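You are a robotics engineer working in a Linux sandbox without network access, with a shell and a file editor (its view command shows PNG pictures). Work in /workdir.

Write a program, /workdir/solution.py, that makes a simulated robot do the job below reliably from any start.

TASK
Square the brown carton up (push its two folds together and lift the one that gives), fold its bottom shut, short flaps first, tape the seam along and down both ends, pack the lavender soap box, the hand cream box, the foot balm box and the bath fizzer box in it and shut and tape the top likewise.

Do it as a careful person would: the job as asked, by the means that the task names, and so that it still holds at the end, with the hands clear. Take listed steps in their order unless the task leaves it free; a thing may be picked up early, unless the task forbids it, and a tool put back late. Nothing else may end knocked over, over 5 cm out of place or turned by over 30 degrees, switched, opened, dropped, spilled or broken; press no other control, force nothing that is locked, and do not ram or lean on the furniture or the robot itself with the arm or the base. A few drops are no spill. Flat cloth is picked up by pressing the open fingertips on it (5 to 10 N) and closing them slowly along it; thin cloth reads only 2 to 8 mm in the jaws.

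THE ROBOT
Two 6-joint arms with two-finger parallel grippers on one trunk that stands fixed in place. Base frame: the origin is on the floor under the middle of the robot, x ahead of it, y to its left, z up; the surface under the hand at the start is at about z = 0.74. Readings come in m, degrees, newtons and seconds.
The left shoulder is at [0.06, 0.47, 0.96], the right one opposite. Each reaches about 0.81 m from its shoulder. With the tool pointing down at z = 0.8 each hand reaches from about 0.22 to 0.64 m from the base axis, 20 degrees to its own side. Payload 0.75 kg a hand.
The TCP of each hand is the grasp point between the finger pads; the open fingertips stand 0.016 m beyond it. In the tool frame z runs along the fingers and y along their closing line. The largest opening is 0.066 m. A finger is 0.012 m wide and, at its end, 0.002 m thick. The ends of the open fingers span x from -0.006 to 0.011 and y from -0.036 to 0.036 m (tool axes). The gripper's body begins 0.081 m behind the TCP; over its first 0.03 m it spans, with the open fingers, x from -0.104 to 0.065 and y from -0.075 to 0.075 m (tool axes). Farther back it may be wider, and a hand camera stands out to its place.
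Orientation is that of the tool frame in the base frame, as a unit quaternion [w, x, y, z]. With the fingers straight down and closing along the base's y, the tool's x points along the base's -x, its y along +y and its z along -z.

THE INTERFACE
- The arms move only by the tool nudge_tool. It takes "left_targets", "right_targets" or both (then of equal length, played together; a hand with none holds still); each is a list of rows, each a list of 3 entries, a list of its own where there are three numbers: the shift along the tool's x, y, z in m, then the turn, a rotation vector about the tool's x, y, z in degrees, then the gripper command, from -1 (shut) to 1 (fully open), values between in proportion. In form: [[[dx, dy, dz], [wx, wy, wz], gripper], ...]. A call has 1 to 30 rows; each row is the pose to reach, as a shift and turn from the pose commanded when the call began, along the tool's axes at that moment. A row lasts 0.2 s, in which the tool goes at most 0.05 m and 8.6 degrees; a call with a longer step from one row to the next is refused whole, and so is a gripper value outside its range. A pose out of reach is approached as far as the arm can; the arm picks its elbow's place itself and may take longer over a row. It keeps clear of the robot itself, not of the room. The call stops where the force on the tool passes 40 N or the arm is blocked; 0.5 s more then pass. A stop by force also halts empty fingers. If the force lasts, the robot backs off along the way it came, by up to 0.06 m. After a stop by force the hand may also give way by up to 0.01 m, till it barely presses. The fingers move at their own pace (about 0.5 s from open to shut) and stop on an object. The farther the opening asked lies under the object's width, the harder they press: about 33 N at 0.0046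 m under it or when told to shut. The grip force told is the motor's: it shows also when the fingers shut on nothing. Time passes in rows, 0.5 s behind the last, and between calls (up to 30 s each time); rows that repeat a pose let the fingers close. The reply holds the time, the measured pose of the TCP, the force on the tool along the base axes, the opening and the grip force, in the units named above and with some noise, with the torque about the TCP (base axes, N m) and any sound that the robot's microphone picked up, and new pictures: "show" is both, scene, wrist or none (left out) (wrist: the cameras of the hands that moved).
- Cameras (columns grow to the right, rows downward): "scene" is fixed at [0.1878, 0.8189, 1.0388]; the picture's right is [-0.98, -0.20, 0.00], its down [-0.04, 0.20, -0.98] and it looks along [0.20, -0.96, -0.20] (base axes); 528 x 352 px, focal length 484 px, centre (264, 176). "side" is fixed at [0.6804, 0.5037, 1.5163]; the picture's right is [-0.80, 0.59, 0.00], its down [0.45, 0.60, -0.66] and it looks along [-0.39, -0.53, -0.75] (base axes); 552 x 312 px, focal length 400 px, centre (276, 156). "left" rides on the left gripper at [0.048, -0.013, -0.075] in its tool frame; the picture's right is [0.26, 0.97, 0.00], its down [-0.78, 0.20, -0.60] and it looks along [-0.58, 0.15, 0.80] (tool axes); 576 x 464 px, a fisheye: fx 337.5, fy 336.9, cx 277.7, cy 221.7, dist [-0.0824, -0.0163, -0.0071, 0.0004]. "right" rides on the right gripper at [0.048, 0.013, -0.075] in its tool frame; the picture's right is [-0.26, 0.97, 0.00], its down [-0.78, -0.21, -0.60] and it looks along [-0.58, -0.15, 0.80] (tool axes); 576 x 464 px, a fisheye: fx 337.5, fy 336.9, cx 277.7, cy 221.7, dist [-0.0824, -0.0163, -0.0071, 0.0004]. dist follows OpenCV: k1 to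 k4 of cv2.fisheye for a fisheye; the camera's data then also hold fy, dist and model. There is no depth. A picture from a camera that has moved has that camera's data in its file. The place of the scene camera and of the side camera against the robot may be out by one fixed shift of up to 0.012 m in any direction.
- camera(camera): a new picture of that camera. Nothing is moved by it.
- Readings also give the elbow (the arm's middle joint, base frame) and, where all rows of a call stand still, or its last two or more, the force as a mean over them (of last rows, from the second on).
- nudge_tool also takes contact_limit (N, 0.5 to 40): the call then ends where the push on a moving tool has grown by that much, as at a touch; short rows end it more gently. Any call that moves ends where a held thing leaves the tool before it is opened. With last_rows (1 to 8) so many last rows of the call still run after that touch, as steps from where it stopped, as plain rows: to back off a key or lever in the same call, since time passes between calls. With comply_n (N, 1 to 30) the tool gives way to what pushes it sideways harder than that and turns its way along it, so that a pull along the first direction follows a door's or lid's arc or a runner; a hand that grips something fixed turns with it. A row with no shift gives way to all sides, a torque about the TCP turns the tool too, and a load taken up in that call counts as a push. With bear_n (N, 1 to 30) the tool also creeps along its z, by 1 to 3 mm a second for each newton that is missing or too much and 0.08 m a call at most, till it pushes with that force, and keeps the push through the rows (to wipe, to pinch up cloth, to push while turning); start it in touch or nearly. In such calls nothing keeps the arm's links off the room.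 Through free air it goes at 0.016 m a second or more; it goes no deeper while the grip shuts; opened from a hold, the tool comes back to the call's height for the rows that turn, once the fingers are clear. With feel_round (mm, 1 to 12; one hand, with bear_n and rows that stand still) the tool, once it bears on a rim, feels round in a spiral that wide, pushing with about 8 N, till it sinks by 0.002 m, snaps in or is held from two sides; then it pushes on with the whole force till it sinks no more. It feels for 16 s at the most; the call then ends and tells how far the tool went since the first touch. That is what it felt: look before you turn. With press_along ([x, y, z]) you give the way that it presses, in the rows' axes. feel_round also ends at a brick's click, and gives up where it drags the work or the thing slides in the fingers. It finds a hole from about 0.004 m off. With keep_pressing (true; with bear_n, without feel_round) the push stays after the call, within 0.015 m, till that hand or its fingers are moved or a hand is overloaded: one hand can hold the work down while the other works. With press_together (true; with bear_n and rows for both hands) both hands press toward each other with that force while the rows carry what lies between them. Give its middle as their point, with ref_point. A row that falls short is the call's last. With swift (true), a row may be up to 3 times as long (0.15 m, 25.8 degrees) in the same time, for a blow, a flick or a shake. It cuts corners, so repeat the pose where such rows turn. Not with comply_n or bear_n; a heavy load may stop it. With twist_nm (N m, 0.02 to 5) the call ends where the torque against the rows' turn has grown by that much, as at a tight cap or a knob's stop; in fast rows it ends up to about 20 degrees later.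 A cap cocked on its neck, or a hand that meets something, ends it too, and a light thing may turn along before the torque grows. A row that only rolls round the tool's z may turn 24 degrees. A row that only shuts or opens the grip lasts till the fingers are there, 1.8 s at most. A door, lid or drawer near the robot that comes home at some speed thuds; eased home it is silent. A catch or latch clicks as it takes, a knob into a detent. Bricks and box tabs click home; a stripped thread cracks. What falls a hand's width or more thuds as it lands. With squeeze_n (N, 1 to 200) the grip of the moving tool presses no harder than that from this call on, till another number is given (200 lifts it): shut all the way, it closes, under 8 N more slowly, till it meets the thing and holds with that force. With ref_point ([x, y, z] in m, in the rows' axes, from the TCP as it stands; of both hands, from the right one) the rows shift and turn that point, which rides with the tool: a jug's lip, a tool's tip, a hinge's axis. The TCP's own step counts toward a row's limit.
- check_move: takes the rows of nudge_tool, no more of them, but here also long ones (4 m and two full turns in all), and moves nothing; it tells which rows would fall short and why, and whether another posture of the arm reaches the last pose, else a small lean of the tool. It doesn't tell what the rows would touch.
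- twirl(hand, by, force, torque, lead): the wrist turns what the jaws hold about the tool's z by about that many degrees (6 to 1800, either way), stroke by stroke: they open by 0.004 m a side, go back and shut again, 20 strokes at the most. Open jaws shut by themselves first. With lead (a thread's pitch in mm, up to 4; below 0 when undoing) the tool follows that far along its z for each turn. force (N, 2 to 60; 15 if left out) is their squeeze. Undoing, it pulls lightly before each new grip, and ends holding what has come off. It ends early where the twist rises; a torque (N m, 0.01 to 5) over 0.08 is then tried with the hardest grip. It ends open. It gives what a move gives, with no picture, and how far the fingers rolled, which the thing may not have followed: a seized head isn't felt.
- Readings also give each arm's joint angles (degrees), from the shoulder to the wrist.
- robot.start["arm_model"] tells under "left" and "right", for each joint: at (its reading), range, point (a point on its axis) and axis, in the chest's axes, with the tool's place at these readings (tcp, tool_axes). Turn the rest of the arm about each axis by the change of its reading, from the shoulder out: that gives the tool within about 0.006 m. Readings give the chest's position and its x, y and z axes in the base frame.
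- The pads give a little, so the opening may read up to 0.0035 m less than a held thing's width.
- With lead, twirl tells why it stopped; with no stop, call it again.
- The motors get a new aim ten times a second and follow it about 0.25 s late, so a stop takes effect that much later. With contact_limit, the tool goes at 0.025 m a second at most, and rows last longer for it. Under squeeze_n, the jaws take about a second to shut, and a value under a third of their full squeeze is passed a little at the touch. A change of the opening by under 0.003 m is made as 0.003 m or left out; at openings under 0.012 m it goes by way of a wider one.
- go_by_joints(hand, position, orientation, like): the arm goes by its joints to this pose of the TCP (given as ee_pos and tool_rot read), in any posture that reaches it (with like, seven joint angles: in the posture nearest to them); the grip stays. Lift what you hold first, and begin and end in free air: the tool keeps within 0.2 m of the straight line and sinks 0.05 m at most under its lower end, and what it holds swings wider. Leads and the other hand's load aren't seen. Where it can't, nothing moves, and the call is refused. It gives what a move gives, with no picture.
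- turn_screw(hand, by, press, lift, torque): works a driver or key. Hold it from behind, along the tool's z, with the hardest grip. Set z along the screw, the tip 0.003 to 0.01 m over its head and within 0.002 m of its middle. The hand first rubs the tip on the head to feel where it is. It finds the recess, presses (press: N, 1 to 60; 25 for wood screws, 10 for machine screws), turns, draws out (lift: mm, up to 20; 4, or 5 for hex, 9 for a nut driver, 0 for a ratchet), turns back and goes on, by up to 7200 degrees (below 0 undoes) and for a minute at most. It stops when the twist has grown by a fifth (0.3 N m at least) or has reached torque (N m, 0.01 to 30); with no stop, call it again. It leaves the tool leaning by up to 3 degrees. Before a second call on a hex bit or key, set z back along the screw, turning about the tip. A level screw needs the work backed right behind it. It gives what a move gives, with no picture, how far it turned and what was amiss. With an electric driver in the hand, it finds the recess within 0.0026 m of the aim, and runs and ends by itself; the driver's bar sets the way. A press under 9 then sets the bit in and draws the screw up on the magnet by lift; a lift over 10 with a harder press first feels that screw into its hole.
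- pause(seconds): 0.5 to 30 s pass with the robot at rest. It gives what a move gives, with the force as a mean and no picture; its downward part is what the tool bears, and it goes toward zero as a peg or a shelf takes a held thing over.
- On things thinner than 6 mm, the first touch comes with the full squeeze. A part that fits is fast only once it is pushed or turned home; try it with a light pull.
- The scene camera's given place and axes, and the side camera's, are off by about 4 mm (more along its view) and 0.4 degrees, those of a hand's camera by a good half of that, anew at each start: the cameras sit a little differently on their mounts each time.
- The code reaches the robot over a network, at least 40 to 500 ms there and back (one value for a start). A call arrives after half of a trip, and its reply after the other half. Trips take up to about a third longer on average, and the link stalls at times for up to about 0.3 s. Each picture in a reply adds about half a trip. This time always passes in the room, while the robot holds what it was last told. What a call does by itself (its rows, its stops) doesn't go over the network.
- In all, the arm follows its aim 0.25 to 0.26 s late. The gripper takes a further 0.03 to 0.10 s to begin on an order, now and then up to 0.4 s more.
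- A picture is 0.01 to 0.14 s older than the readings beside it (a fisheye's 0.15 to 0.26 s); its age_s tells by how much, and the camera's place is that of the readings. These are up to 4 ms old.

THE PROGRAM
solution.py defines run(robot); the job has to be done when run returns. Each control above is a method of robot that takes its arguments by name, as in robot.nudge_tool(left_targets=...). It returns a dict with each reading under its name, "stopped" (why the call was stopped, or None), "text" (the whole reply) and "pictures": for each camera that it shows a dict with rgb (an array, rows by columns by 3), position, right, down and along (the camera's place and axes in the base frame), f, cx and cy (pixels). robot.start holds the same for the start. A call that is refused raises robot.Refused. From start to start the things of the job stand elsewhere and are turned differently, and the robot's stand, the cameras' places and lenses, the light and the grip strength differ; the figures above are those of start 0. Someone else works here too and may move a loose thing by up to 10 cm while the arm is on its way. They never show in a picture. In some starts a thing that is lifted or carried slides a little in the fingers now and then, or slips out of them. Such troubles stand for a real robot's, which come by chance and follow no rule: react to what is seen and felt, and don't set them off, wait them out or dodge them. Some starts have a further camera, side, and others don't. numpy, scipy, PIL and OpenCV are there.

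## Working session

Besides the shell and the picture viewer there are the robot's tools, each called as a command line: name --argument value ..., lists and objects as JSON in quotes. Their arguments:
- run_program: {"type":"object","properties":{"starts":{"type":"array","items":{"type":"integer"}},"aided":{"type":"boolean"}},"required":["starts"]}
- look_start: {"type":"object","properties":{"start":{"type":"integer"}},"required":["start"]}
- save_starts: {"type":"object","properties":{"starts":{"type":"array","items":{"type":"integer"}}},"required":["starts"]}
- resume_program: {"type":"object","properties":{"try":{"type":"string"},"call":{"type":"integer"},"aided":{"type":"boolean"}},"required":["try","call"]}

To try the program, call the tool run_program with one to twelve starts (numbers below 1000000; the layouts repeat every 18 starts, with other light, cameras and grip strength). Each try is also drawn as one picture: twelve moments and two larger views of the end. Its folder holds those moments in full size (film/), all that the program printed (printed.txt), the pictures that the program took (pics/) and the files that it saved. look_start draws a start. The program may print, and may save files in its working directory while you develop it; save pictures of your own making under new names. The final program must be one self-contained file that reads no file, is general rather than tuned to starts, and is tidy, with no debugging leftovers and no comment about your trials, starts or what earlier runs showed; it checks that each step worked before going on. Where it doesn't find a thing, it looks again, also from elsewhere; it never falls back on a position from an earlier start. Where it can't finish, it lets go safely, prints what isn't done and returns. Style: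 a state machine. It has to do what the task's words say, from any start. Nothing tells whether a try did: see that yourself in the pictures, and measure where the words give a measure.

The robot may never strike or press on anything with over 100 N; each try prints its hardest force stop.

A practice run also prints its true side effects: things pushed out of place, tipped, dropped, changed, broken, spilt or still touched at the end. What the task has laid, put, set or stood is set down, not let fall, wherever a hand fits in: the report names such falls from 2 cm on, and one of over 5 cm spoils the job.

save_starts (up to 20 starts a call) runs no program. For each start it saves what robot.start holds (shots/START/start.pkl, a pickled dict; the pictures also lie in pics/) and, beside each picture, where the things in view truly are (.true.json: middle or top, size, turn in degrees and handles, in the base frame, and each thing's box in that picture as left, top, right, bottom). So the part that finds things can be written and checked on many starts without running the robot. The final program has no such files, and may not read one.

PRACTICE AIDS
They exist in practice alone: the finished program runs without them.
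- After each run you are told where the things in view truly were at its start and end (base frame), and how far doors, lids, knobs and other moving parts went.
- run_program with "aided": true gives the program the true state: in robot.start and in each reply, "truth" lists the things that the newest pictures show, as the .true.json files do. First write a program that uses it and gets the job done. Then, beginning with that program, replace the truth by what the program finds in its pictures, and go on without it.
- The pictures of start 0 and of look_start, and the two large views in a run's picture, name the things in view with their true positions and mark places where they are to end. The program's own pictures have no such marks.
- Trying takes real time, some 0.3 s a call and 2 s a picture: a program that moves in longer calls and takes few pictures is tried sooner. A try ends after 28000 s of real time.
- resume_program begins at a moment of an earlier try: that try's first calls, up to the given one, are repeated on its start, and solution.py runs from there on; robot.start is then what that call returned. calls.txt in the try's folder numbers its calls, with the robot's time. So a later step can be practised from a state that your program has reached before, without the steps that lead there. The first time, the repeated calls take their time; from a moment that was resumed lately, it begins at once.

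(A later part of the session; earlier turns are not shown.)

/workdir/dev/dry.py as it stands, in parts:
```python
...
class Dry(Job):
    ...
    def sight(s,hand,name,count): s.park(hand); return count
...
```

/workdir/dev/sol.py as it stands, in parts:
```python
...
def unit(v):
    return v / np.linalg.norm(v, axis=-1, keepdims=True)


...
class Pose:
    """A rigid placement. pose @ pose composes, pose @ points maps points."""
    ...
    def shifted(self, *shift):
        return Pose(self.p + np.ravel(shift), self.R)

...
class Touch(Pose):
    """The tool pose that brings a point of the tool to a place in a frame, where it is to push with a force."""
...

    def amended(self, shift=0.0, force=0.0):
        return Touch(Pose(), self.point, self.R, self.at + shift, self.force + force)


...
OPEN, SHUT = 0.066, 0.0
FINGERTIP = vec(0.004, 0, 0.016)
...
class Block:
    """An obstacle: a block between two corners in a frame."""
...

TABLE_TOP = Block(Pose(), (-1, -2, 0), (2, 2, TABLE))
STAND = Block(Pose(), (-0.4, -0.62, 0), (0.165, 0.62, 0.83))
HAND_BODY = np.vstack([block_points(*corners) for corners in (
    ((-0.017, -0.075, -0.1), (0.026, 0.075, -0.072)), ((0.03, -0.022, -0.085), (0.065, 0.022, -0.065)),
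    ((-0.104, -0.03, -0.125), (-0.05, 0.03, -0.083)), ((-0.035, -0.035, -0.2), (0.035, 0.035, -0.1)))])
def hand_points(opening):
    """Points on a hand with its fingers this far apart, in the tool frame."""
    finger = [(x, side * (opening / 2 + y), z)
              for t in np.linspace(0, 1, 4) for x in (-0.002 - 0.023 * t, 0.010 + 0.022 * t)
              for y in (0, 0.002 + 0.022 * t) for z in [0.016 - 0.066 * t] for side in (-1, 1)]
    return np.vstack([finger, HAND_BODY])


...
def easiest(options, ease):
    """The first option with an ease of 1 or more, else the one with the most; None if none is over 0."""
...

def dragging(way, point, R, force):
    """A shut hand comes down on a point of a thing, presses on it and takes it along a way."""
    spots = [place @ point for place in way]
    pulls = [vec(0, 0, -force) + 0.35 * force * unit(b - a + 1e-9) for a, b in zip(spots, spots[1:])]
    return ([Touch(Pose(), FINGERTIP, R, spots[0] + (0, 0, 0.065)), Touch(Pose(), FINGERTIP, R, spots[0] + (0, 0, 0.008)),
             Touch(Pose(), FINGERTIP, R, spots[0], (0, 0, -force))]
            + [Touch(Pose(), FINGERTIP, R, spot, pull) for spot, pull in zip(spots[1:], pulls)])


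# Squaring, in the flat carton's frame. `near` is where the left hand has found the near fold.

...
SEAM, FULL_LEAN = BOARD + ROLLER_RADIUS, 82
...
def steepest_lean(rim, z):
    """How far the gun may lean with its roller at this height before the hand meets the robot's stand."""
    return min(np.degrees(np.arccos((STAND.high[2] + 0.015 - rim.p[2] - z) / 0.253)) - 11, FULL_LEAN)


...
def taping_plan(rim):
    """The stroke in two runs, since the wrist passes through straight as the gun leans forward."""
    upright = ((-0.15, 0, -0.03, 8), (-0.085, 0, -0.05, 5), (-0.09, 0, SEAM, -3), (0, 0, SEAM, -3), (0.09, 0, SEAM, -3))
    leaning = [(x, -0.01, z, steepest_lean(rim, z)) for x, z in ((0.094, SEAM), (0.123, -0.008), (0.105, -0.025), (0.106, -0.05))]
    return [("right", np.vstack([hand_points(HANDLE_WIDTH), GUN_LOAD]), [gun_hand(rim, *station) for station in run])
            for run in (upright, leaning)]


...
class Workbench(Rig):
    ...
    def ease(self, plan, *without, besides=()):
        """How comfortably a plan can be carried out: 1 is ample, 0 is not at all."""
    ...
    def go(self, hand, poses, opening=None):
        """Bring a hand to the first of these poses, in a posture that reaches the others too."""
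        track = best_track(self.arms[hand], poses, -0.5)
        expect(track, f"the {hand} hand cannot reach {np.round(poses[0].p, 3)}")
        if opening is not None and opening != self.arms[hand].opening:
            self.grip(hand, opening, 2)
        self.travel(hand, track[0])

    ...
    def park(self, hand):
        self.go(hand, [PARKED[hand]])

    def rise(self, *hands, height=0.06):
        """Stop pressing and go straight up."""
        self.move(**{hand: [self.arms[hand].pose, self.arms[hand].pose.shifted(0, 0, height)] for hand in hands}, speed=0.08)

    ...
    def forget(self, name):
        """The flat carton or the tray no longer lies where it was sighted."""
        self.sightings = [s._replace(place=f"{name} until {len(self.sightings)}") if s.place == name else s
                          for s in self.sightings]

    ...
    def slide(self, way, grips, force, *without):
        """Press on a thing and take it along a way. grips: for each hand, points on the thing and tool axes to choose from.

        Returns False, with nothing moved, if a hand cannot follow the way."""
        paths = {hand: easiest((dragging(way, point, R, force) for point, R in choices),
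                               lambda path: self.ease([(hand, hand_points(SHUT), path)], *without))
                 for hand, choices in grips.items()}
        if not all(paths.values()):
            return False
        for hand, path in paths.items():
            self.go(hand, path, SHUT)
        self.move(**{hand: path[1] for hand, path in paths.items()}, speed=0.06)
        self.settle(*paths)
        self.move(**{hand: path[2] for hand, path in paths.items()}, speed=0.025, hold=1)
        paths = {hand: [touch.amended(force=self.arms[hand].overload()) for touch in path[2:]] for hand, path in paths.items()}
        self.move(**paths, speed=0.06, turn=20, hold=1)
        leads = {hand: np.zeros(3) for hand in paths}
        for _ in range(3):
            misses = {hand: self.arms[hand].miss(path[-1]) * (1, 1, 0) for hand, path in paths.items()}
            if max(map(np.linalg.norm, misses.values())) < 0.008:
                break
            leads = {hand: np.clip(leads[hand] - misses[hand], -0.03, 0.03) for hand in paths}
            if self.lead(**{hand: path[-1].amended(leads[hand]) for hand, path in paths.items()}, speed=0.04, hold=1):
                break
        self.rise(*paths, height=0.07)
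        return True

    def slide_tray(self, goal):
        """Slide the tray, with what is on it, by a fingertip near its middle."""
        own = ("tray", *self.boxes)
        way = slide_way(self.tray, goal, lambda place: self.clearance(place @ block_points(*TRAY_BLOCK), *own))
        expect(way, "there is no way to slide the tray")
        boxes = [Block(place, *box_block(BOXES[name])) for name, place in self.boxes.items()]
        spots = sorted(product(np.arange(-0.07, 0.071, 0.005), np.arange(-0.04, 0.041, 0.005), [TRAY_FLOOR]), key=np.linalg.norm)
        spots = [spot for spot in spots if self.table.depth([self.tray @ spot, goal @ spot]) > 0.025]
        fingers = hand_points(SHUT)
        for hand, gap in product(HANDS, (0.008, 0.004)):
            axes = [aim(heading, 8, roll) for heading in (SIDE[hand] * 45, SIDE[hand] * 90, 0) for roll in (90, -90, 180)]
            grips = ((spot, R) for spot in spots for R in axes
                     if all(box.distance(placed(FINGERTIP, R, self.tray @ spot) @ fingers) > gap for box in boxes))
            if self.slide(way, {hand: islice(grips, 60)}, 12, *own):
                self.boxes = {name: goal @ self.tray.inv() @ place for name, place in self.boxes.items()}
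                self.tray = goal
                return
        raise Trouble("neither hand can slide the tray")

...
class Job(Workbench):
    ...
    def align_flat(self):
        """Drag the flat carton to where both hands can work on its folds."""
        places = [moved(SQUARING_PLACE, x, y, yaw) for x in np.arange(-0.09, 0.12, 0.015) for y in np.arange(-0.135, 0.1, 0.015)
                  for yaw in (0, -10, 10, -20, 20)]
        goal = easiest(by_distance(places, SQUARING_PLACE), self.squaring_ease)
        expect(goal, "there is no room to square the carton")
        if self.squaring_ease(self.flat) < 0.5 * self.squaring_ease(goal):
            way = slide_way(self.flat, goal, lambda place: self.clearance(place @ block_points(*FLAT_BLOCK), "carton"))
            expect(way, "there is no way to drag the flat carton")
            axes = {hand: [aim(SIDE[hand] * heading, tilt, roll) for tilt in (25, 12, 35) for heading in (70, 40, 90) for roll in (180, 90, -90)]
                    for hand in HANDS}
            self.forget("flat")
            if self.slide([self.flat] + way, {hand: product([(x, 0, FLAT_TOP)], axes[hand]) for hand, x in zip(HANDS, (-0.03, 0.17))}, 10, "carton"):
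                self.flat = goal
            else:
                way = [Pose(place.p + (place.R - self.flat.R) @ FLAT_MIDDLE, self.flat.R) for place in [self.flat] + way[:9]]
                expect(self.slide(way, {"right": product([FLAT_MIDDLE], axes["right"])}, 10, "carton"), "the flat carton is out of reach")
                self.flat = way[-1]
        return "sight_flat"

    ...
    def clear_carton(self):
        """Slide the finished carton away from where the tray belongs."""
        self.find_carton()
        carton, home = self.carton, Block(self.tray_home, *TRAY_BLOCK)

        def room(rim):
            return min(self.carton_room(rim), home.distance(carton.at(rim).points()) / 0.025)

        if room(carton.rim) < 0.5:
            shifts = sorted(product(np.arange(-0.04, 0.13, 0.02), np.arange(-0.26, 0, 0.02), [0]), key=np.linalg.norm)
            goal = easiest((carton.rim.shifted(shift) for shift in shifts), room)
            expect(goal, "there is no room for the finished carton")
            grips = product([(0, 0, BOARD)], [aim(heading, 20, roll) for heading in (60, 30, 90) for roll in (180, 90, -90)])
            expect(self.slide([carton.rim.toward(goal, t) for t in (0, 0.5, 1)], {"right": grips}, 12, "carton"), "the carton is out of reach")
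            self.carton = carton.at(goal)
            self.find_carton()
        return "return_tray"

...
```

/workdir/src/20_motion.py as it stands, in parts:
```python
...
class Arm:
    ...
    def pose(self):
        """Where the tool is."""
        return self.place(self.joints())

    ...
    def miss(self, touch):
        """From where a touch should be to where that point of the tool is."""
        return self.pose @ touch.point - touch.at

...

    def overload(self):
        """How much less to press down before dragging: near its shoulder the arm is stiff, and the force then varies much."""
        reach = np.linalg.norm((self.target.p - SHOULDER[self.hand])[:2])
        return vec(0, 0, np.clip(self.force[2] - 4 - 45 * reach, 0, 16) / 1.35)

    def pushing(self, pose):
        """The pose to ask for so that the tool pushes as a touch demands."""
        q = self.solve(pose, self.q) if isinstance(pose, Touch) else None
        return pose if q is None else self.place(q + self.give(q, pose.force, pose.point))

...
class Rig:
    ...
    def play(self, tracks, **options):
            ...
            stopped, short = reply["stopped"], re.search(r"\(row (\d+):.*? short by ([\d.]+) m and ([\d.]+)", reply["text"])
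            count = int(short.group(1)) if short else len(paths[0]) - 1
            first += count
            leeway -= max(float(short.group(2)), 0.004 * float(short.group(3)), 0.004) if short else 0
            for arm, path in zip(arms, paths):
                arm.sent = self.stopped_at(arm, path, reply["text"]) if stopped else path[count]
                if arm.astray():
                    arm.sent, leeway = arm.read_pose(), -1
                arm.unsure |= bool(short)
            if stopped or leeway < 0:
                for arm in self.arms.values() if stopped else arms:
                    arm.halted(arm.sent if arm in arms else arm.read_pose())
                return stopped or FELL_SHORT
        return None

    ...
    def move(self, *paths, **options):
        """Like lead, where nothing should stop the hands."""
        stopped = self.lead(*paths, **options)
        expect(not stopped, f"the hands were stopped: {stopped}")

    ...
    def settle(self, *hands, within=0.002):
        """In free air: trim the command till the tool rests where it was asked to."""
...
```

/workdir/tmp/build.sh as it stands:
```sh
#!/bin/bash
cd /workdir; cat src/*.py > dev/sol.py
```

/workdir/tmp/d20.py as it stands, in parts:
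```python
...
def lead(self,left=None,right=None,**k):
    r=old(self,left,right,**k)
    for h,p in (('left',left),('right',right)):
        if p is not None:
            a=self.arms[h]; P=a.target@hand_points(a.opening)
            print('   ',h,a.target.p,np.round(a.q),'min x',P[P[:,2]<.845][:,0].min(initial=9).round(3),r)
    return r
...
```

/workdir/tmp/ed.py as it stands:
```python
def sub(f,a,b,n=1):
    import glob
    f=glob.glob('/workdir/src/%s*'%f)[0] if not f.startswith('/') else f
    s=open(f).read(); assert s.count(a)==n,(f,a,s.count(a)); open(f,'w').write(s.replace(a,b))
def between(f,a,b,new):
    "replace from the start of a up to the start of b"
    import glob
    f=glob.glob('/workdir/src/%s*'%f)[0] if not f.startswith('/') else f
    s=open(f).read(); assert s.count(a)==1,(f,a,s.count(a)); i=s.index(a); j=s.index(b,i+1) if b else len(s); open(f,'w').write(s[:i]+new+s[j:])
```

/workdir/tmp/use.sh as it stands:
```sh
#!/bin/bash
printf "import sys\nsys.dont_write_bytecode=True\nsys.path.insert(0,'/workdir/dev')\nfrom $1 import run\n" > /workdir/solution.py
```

```bash
cd /workdir/tmp && python3 - <<'E'
from ed import *
between('20','''    def overload(self):''','''    def pushing(self, pose):''','')
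between('61','''def dragging(way, point, R, force):''','''# Squaring, in the flat''','''def dragging(way, point, R):
    """A shut hand comes down on a point of a thing and takes it along a way."""
    spots = [place @ point for place in way]
    return ([Touch(Pose(), FINGERTIP, R, spots[0] + (0, 0, height)) for height in (0.065, 0.008, 0)]
            + [Touch(Pose(), FINGERTIP, R, b, 4 * unit(b - a + 1e-9)) for a, b in zip(spots, spots[1:])])


''')
between('70','''        paths = {hand: easiest((dragging(''','''        self.rise(*paths, height=0.07)''','''        def ease(hand, path):
            pressed = min(STAND.distance(pose.shifted(0, 0, -0.02) @ HAND_BODY) for pose in path)
            return pressed > 0 and min(pressed / 0.015, self.ease([(hand, hand_points(SHUT), path)], *without))

        paths = {hand: easiest((dragging(way, point, R) for point, R in choices), lambda path: ease(hand, path))
                 for hand, choices in grips.items()}
        if not all(paths.values()):
            return False
        for hand, path in paths.items():
            self.go(hand, path, SHUT)
        self.move(**{hand: path[1] for hand, path in paths.items()}, speed=0.06)
        self.settle(*paths)
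        self.move(**{hand: path[2:3] * 6 + path[3:] for hand, path in paths.items()}, speed=0.06, turn=20, hold=1, bear_n=force)
        leads = {hand: np.zeros(3) for hand in paths}
        for _ in range(3):
            misses = {hand: self.arms[hand].miss(path[-1]) * (1, 1, 0) for hand, path in paths.items()}
            if max(map(np.linalg.norm, misses.values())) < 0.008:
                break
            leads = {hand: np.clip(leads[hand] - misses[hand], -0.04, 0.04) for hand in paths}
            if self.lead(**{hand: path[-1].amended(leads[hand]) for hand, path in paths.items()}, speed=0.04, hold=2, bear_n=force):
                break
''')
sub('10','''    def amended(self, shift=0.0, force=0.0):
        return Touch(Pose(), self.point, self.R, self.at + shift, self.force + force)''','''    def amended(self, shift):
        return Touch(Pose(), self.point, self.R, self.at + shift, self.force)''')
sub('20','''                arm.unsure |= bool(short)''','''                arm.unsure |= bool(short) or "bear_n" in options''')
sub('80',''', 10, "carton")''',''', 6, "carton")''',2)
sub('80',''', 12, "carton")''',''', 9, "carton")''')
sub('70',''', 12, *own)''',''', 9, *own)''')
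sub('25','''TABLE_TOP = Block(''','''class Stand(Block):
    """The robot's own stand, from which its controller keeps the hands a centimetre away."""

    def distance(self, points):
        distance = super().distance(points)
        return min(distance, 3 * (distance - 0.01))


TABLE_TOP = Block(''')
sub('25','STAND = Block(','STAND = Stand(')
sub('65','/ 0.253)) - 11, FULL_LEAN)','/ 0.253)) - 11.7, FULL_LEAN)')
sub('65','(0.105, -0.025), (0.106, -0.05))]','(0.11, -0.027), (0.11, -0.045))]')
sub('80','''            self.forget("flat")
            if self.sight("right", "flat", 2):''','''            self.forget("flat")
            self.park("left")
            if self.sight("right", "flat", 2):''')
E
cd .. && bash tmp/build.sh && sed -i "s/^UNTIL=.*/UNTIL=['open_flat']/" dev/cfg.py && grep -n "def nudge_tool" -A6 dev/fake.py; (python3 dev/dry.py 053 0 1 2 > /tmp/d1.txt 2>&1 & python3 dev/dry.py 053 5 6 8 > /tmp/d2.txt 2>&1; wait); cat /tmp/d1.txt /tmp/d2.txt | grep "===\|TROUBLE\|fold_long\|finish\|FEW\|Error\|False"; bash tmp/use.sh g1
```

```text
23:    def nudge_tool(s,**kw):
24-        for h in HANDS:
25-            rows=kw.get(h+'_targets')
26-            if not rows: continue
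27-            assert len(rows)<=30
28-            p0=last=s.cmd[h]
29-            for sh,rv,g in rows:
=== layout 0
  fold_long_flaps cpu 1 robot 68 1.0
  fold_long_flaps cpu 0 robot 29 0.9260511285595037
  finish cpu 0 robot 6 
=== layout 1
  fold_long_flaps cpu 1 robot 64 1.0
  fold_long_flaps cpu 0 robot 28 0.9260511285595037
  finish cpu 0 robot 6 
=== layout 2
    slide ['left', 'right'] [ 0.294 -0.219  0.74 ] -80 -> [ 0.39 -0.08  0.74] -110 False
  fold_long_flaps cpu 1 robot 61 1.0
  fold_long_flaps cpu 0 robot 28 0.9260511285594815
  finish cpu 0 robot 10 
=== layout 5
    slide ['left', 'right'] [ 0.451 -0.248  0.74 ] -114 -> [ 0.405 -0.05   0.74 ] -110 False
  fold_long_flaps cpu 1 robot 67 1.0
  fold_long_flaps cpu 1 robot 29 0.9260511285594815
  finish cpu 0 robot 10 
=== layout 6
  fold_long_flaps cpu 54 robot 66 0.9215127426473112
  fold_long_flaps cpu 1 robot 34 0.4993705210830004
  finish cpu 0 robot 10 
=== layout 8
    slide ['left', 'right'] [ 0.507 -0.225  0.74 ] -71 -> [ 0.42 -0.05  0.74] -90 False
  sight_flat cpu 0 robot 13 False
  fold_long_flaps cpu 1 robot 64 1.0
  fold_long_flaps cpu 0 robot 30 0.0
  finish cpu 0 robot 11 
```

```bash
cd /workdir && cat dev/cfg.py && cat tmp/use.sh && wc -l src/*.py && bash tmp/build.sh && bash tmp/use.sh g1 && cat solution.py | head -30
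```

```text
from lab import *
VERBOSE=True
UNTIL=['open_flat']
EACH='run'
def true_rim(J):
    t=J.robot.truth; W=[np.array(t['brown carton'+w]['centre']) for w in ('',' back wall',' left wall',' right wall')]
    yaw=bearing(W[3]-W[2]); yaw+=180*(abs(wrap(yaw-J.carton.rim.yaw))>90)
    return Pose(np.mean(W,0)+(0,0,.0505),rot_z(yaw))
def gun_truth(J):
    t=J.robot.truth.get('tape gun')
    if 'tape gun' not in J.robot.fresh: return ''
    g=J.right.pose@(J.stroke.hold if getattr(J,"stroke",None) else GUN_HOLD).inv(); d=unit(np.array(t['centre'])-t['handles'][0]); m=g.R@unit(vec(.093,.018,0))
    w=np.cross(m,d); R=Rotation.from_rotvec(w).as_matrix()@g.R; U=true_rim(J)
    roller=U.inv()@(t['centre']+R@(ROLLER-(0,0,.029)))
    return 'TRUE %s rot %s th %.1f'%(np.round(1e3*roller),np.round(np.degrees(g.R.T@w)[1:],1),-np.degrees(np.arcsin((U.R.T@d)[1])))
def tape_pics(J):
    U=J.carton.rim
    for k,(hand,pts) in enumerate((('right',block_points((-.105,-.03,-.05),(-.06,.03,0))),('right',block_points((.06,-.03,-.05),(.105,.03,0))))):
        arm=J.arms[hand]; J.grip(hand,OPEN,2); P=viewing_postures(J.space(hand),U@pts,(.16,.3),150,.9)
        sg=-1 if k==0 else 1
        q=max(P,key=lambda q:sg*unit(U.inv()@(arm.place(q)@arm.lens.mount.p)-(sg*.1,0,0))[0]); J.travel(hand,q); v=J.look(hand)
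        grid=np.stack(np.meshgrid(np.arange(-.08,.08,.0005),np.arange(-.07,.21,.0005)),-1); y,s=grid[...,0],grid[...,1]
        G=np.stack([sg*np.where(s<0,.1035,.1035-s),y,np.where(s<0,s+.0035,.0035)],-1)
        im=v.sample(v.rgb,U@G).transpose(1,0,2).copy(); im[:8,::20]=(0,0,255); im[:16,140]=(255,0,0)
        Image.fromarray(np.clip(255*(im/255.)**.75,0,255).astype(np.uint8)).save('t_%03d_%s.png'%(J.robot.n,'far' if k==0 else 'near'))
def hook(J,G):
    def after(r,t,*a,**k):
        pic(J,'scene')
        log('#%d'%J.robot.n,np.round(t.aim*(1e3,1e3,1e3,1,1,1,1)).astype(int),'err',np.round(1e3*t.error()).astype(int),'w %.1f'%(1e3*t.arm.width),'G%.0f'%t.arm.reply['right_gripper_force'],'F',np.round(t.rim.R.T@t.arm.force).astype(int),gun_truth(J))
    G['wrap_method'](Stroke,EACH,after)
    G['wrap_method'](Job,'return_gun',lambda *a:(J.park('left'),tape_pics(J)))
#!/bin/bash
printf "import sys\nsys.dont_write_bytecode=True\nsys.path.insert(0,'/workdir/dev')\nfrom $1 import run\n" > /workdir/solution.py
   186 src/10_geometry.py
   261 src/20_motion.py
   163 src/25_space.py
   210 src/30_camera.py
    99 src/40_flat.py
    42 src/45_table.py
    93 src/50_views.py
   111 src/60_carton.py
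   181 src/61_touches.py
   106 src/62_boxes.py
   213 src/65_gun.py
   313 src/70_bench.py
   525 src/80_job.py
  2503 total
import sys
sys.dont_write_bytecode=True
sys.path.insert(0,'/workdir/dev')
from g1 import run
```

run_program --starts '[20,24]' --aided true

```text
start 20: the program ran to its end; ended at 572 s after 235 calls; force stops 0; side effects: care tray was pushed out of place; picture: runs/088_start20/film.png
truly, at the start (base frame, m): brown carton middle [0.293, -0.215, 0.742], turned -79.0 degrees; lavender soap box middle [0.372, 0.223, 0.759], turned -113.0 degrees; brown carton inside top [0.249, -0.224, 0.813], turned -79.0 degrees; hand cream box middle [0.448, 0.184, 0.761], turned -113.0 degrees; foot balm box middle [0.314, 0.097, 0.758], turned -113.0 degrees; bath fizzer box middle [0.389, 0.057, 0.769], turned -113.0 degrees; grey gift tray middle [0.382, 0.145, 0.746], turned -113.0 degrees; brown carton back top flap middle [0.404, -0.336, 0.751], turned to 0.0 degrees (shut 90.0, open 0.0); brown carton right top flap middle [0.406, -0.366, 0.744], turned to -0.0 degrees (shut 90.0, open 0.0); brown carton front top flap middle [0.377, -0.199, 0.742], turned to 0.0 degrees (shut 90.0, open 0.0); brown carton left top flap middle [0.368, -0.17, 0.748], turned to 0.0 degrees (shut 90.0, open 0.0); carton leaflet middle [0.677, -0.307, 0.873], turned -89.0 degrees; brown carton back wall middle [0.32, -0.353, 0.751], turned to 178.0 degrees (shut 90.0, open 0.0); brown carton right wall middle [0.326, -0.382, 0.744], turned to 2.0 degrees (shut 90.0, open 0.0); brown carton left wall middle [0.287, -0.186, 0.748], turned to 2.0 degrees (shut 90.0, open 0.0); brown carton back bottom flap middle [0.235, -0.369, 0.751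], turned to 0.0 degrees (shut 90.0, open 0.0)
truly, at the end (base frame, m): lavender soap box middle [0.373, 0.331, 0.759], turned -112.0 degrees; brown carton inside top [0.332, -0.157, 0.813], turned -82.0 degrees; hand cream box middle [0.449, 0.289, 0.761], turned -113.0 degrees; foot balm box middle [0.315, 0.202, 0.758], turned -113.0 degrees; bath fizzer box middle [0.39, 0.162, 0.769], turned -113.0 degrees; brown carton right bottom flap middle [0.318, -0.331, 0.744], turned to 0.0 degrees (shut 90.0, open 0.0); tape gun middle [0.38, -0.595, 0.769], turned 16.0 degrees; brown carton back bottom flap middle [0.31, -0.302, 0.751], turned to 0.0 degrees (shut 90.0, open 0.0); brown carton right wall middle [0.4, -0.32, 0.744], turned to 2.0 degrees (shut 90.0, open 0.0); brown carton back wall middle [0.395, -0.29, 0.751], turned to 178.0 degrees (shut 90.0, open 0.0); grey gift tray middle [0.383, 0.249, 0.746], turned -113.0 degrees; brown carton right top flap middle [0.481, -0.308, 0.744], turned to 0.0 degrees (shut 90.0, open 0.0); brown carton back top flap middle [0.481, -0.278, 0.751], turned to 0.0 degrees (shut 90.0, open 0.0); brown carton front bottom flap middle [0.291, -0.163, 0.742], turned to 0.1 degrees (shut 90.0, open 0.0); brown carton left bottom flap middle [0.291, -0.133, 0.748], turned to 0.0 degrees (shut 90.0, open 0.0)
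truly, parts that move: brown carton back top flap turns from 90 (shut) to 0 (open) degrees: 0 at the start, 0 to 0 on the way, 0 at the end; brown carton right top flap turns from 90 (shut) to 0 (open) degrees: -0 at the start, -0 to -0 on the way, 0 at the end; brown carton front top flap turns from 90 (shut) to 0 (open) degrees: 0 at the start, 0 to 0.1 on the way, 0.1 at the end; brown carton left top flap turns from 90 (shut) to 0 (open) degrees: 0 at the start, 0 to 0.4 on the way, 0.2 at the end; brown carton back wall turns from 90 (shut) to 0 (open) degrees: 178 at the start, 178 to 178 on the way, 178 at the end; brown carton right wall turns from 90 (shut) to 0 (open) degrees: 2 at the start, 2 to 2 on the way, 2 at the end; brown carton left wall turns from 90 (shut) to 0 (open) degrees: 2 at the start, 2 to 2 on the way, 2 at the end; brown carton back bottom flap turns from 90 (shut) to 0 (open) degrees: 0 at the start, 0 to 0 on the way, 0 at the end

start 24: the program ran to its end; ended at 614 s after 308 calls; force stops 1, the hardest at 47 N; side effects: care tray was pushed out of place; picture: runs/088_start24/film.png
truly, at the start (base frame, m): brown carton middle [0.36, -0.14, 0.742], turned -118.0 degrees; lavender soap box middle [0.466, 0.273, 0.759], turned 172.0 degrees; brown carton inside top [0.321, -0.119, 0.813], turned -118.0 degrees; hand cream box middle [0.449, 0.189, 0.761], turned 172.0 degrees; foot balm box middle [0.33, 0.296, 0.758], turned 172.0 degrees; bath fizzer box middle [0.311, 0.213, 0.769], turned 172.0 degrees; grey gift tray middle [0.393, 0.242, 0.746], turned 172.0 degrees; brown carton left bottom flap middle [0.302, -0.075, 0.748], turned to 0.0 degrees (shut 90.0, open 0.0); brown carton front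 bottom flap middle [0.284, -0.099, 0.742], turned to 0.0 degrees (shut 90.0, open 0.0); brown carton back bottom flap middle [0.217, -0.222, 0.751], turned to 0.0 degrees (shut 90.0, open 0.0); brown carton left wall middle [0.374, -0.114, 0.748], turned to 2.0 degrees (shut 90.0, open 0.0); brown carton back wall middle [0.293, -0.263, 0.751], turned to 178.0 degrees (shut 90.0, open 0.0); brown carton right bottom flap middle [0.206, -0.251, 0.744], turned to -0.0 degrees (shut 90.0, open 0.0); brown carton right wall middle [0.279, -0.29, 0.744], turned to 2.0 degrees (shut 90.0, open 0.0); brown carton left top flap middle [0.447, -0.153, 0.748], turned to 0.0 degrees (shut 90.0, open 0.0); brown carton front top flap middle [0.436, -0.182, 0.742], turned to 0.0 degrees (shut 90.0, open 0.0)
truly, at the end (base frame, m): brown carton middle [0.376, -0.054, 0.742], turned -89.0 degrees; lavender soap box middle [0.478, 0.356, 0.759], turned 173.0 degrees; brown carton inside top [0.331, -0.054, 0.813], turned -89.0 degrees; hand cream box middle [0.462, 0.272, 0.761], turned 173.0 degrees; foot balm box middle [0.342, 0.377, 0.758], turned 173.0 degrees; bath fizzer box middle [0.323, 0.294, 0.769], turned 173.0 degrees; grey gift tray middle [0.406, 0.324, 0.746], turned 173.0 degrees; tape gun middle [0.528, -0.468, 0.769], turned -4.0 degrees; brown carton right bottom flap middle [0.296, -0.225, 0.744], turned to 0.0 degrees (shut 90.0, open 0.0); brown carton right wall middle [0.378, -0.224, 0.744], turned to 2.0 degrees (shut 90.0, open 0.0); brown carton back bottom flap middle [0.291, -0.195, 0.751], turned to 0.0 degrees (shut 90.0, open 0.0); brown carton back wall middle [0.378, -0.194, 0.751], turned to 178.0 degrees (shut 90.0, open 0.0); brown carton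 right top flap middle [0.461, -0.223, 0.744], turned to 0.1 degrees (shut 90.0, open 0.0); brown carton back top flap middle [0.464, -0.192, 0.75], turned to 0.3 degrees (shut 90.0, open 0.0)
truly, parts that move: brown carton left bottom flap turns from 90 (shut) to 0 (open) degrees: 0 at the start, 0 to 0 on the way, 0 at the end; brown carton front bottom flap turns from 90 (shut) to 0 (open) degrees: 0 at the start, 0 to 0.1 on the way, 0.1 at the end; brown carton back bottom flap turns from 90 (shut) to 0 (open) degrees: 0 at the start, 0 to 0 on the way, 0 at the end; brown carton left wall turns from 90 (shut) to 0 (open) degrees: 2 at the start, 2 to 2 on the way, 2 at the end; brown carton back wall turns from 90 (shut) to 0 (open) degrees: 178 at the start, 178 to 178 on the way, 178 at the end; brown carton right bottom flap turns from 90 (shut) to 0 (open) degrees: -0 at the start, -0 to -0 on the way, 0 at the end; brown carton right wall turns from 90 (shut) to 0 (open) degrees: 2 at the start, 2 to 2 on the way, 2 at the end; brown carton left top flap turns from 90 (shut) to 0 (open) degrees: 0 at the start, -1.1 to 0 on the way, -1.1 at the end
```

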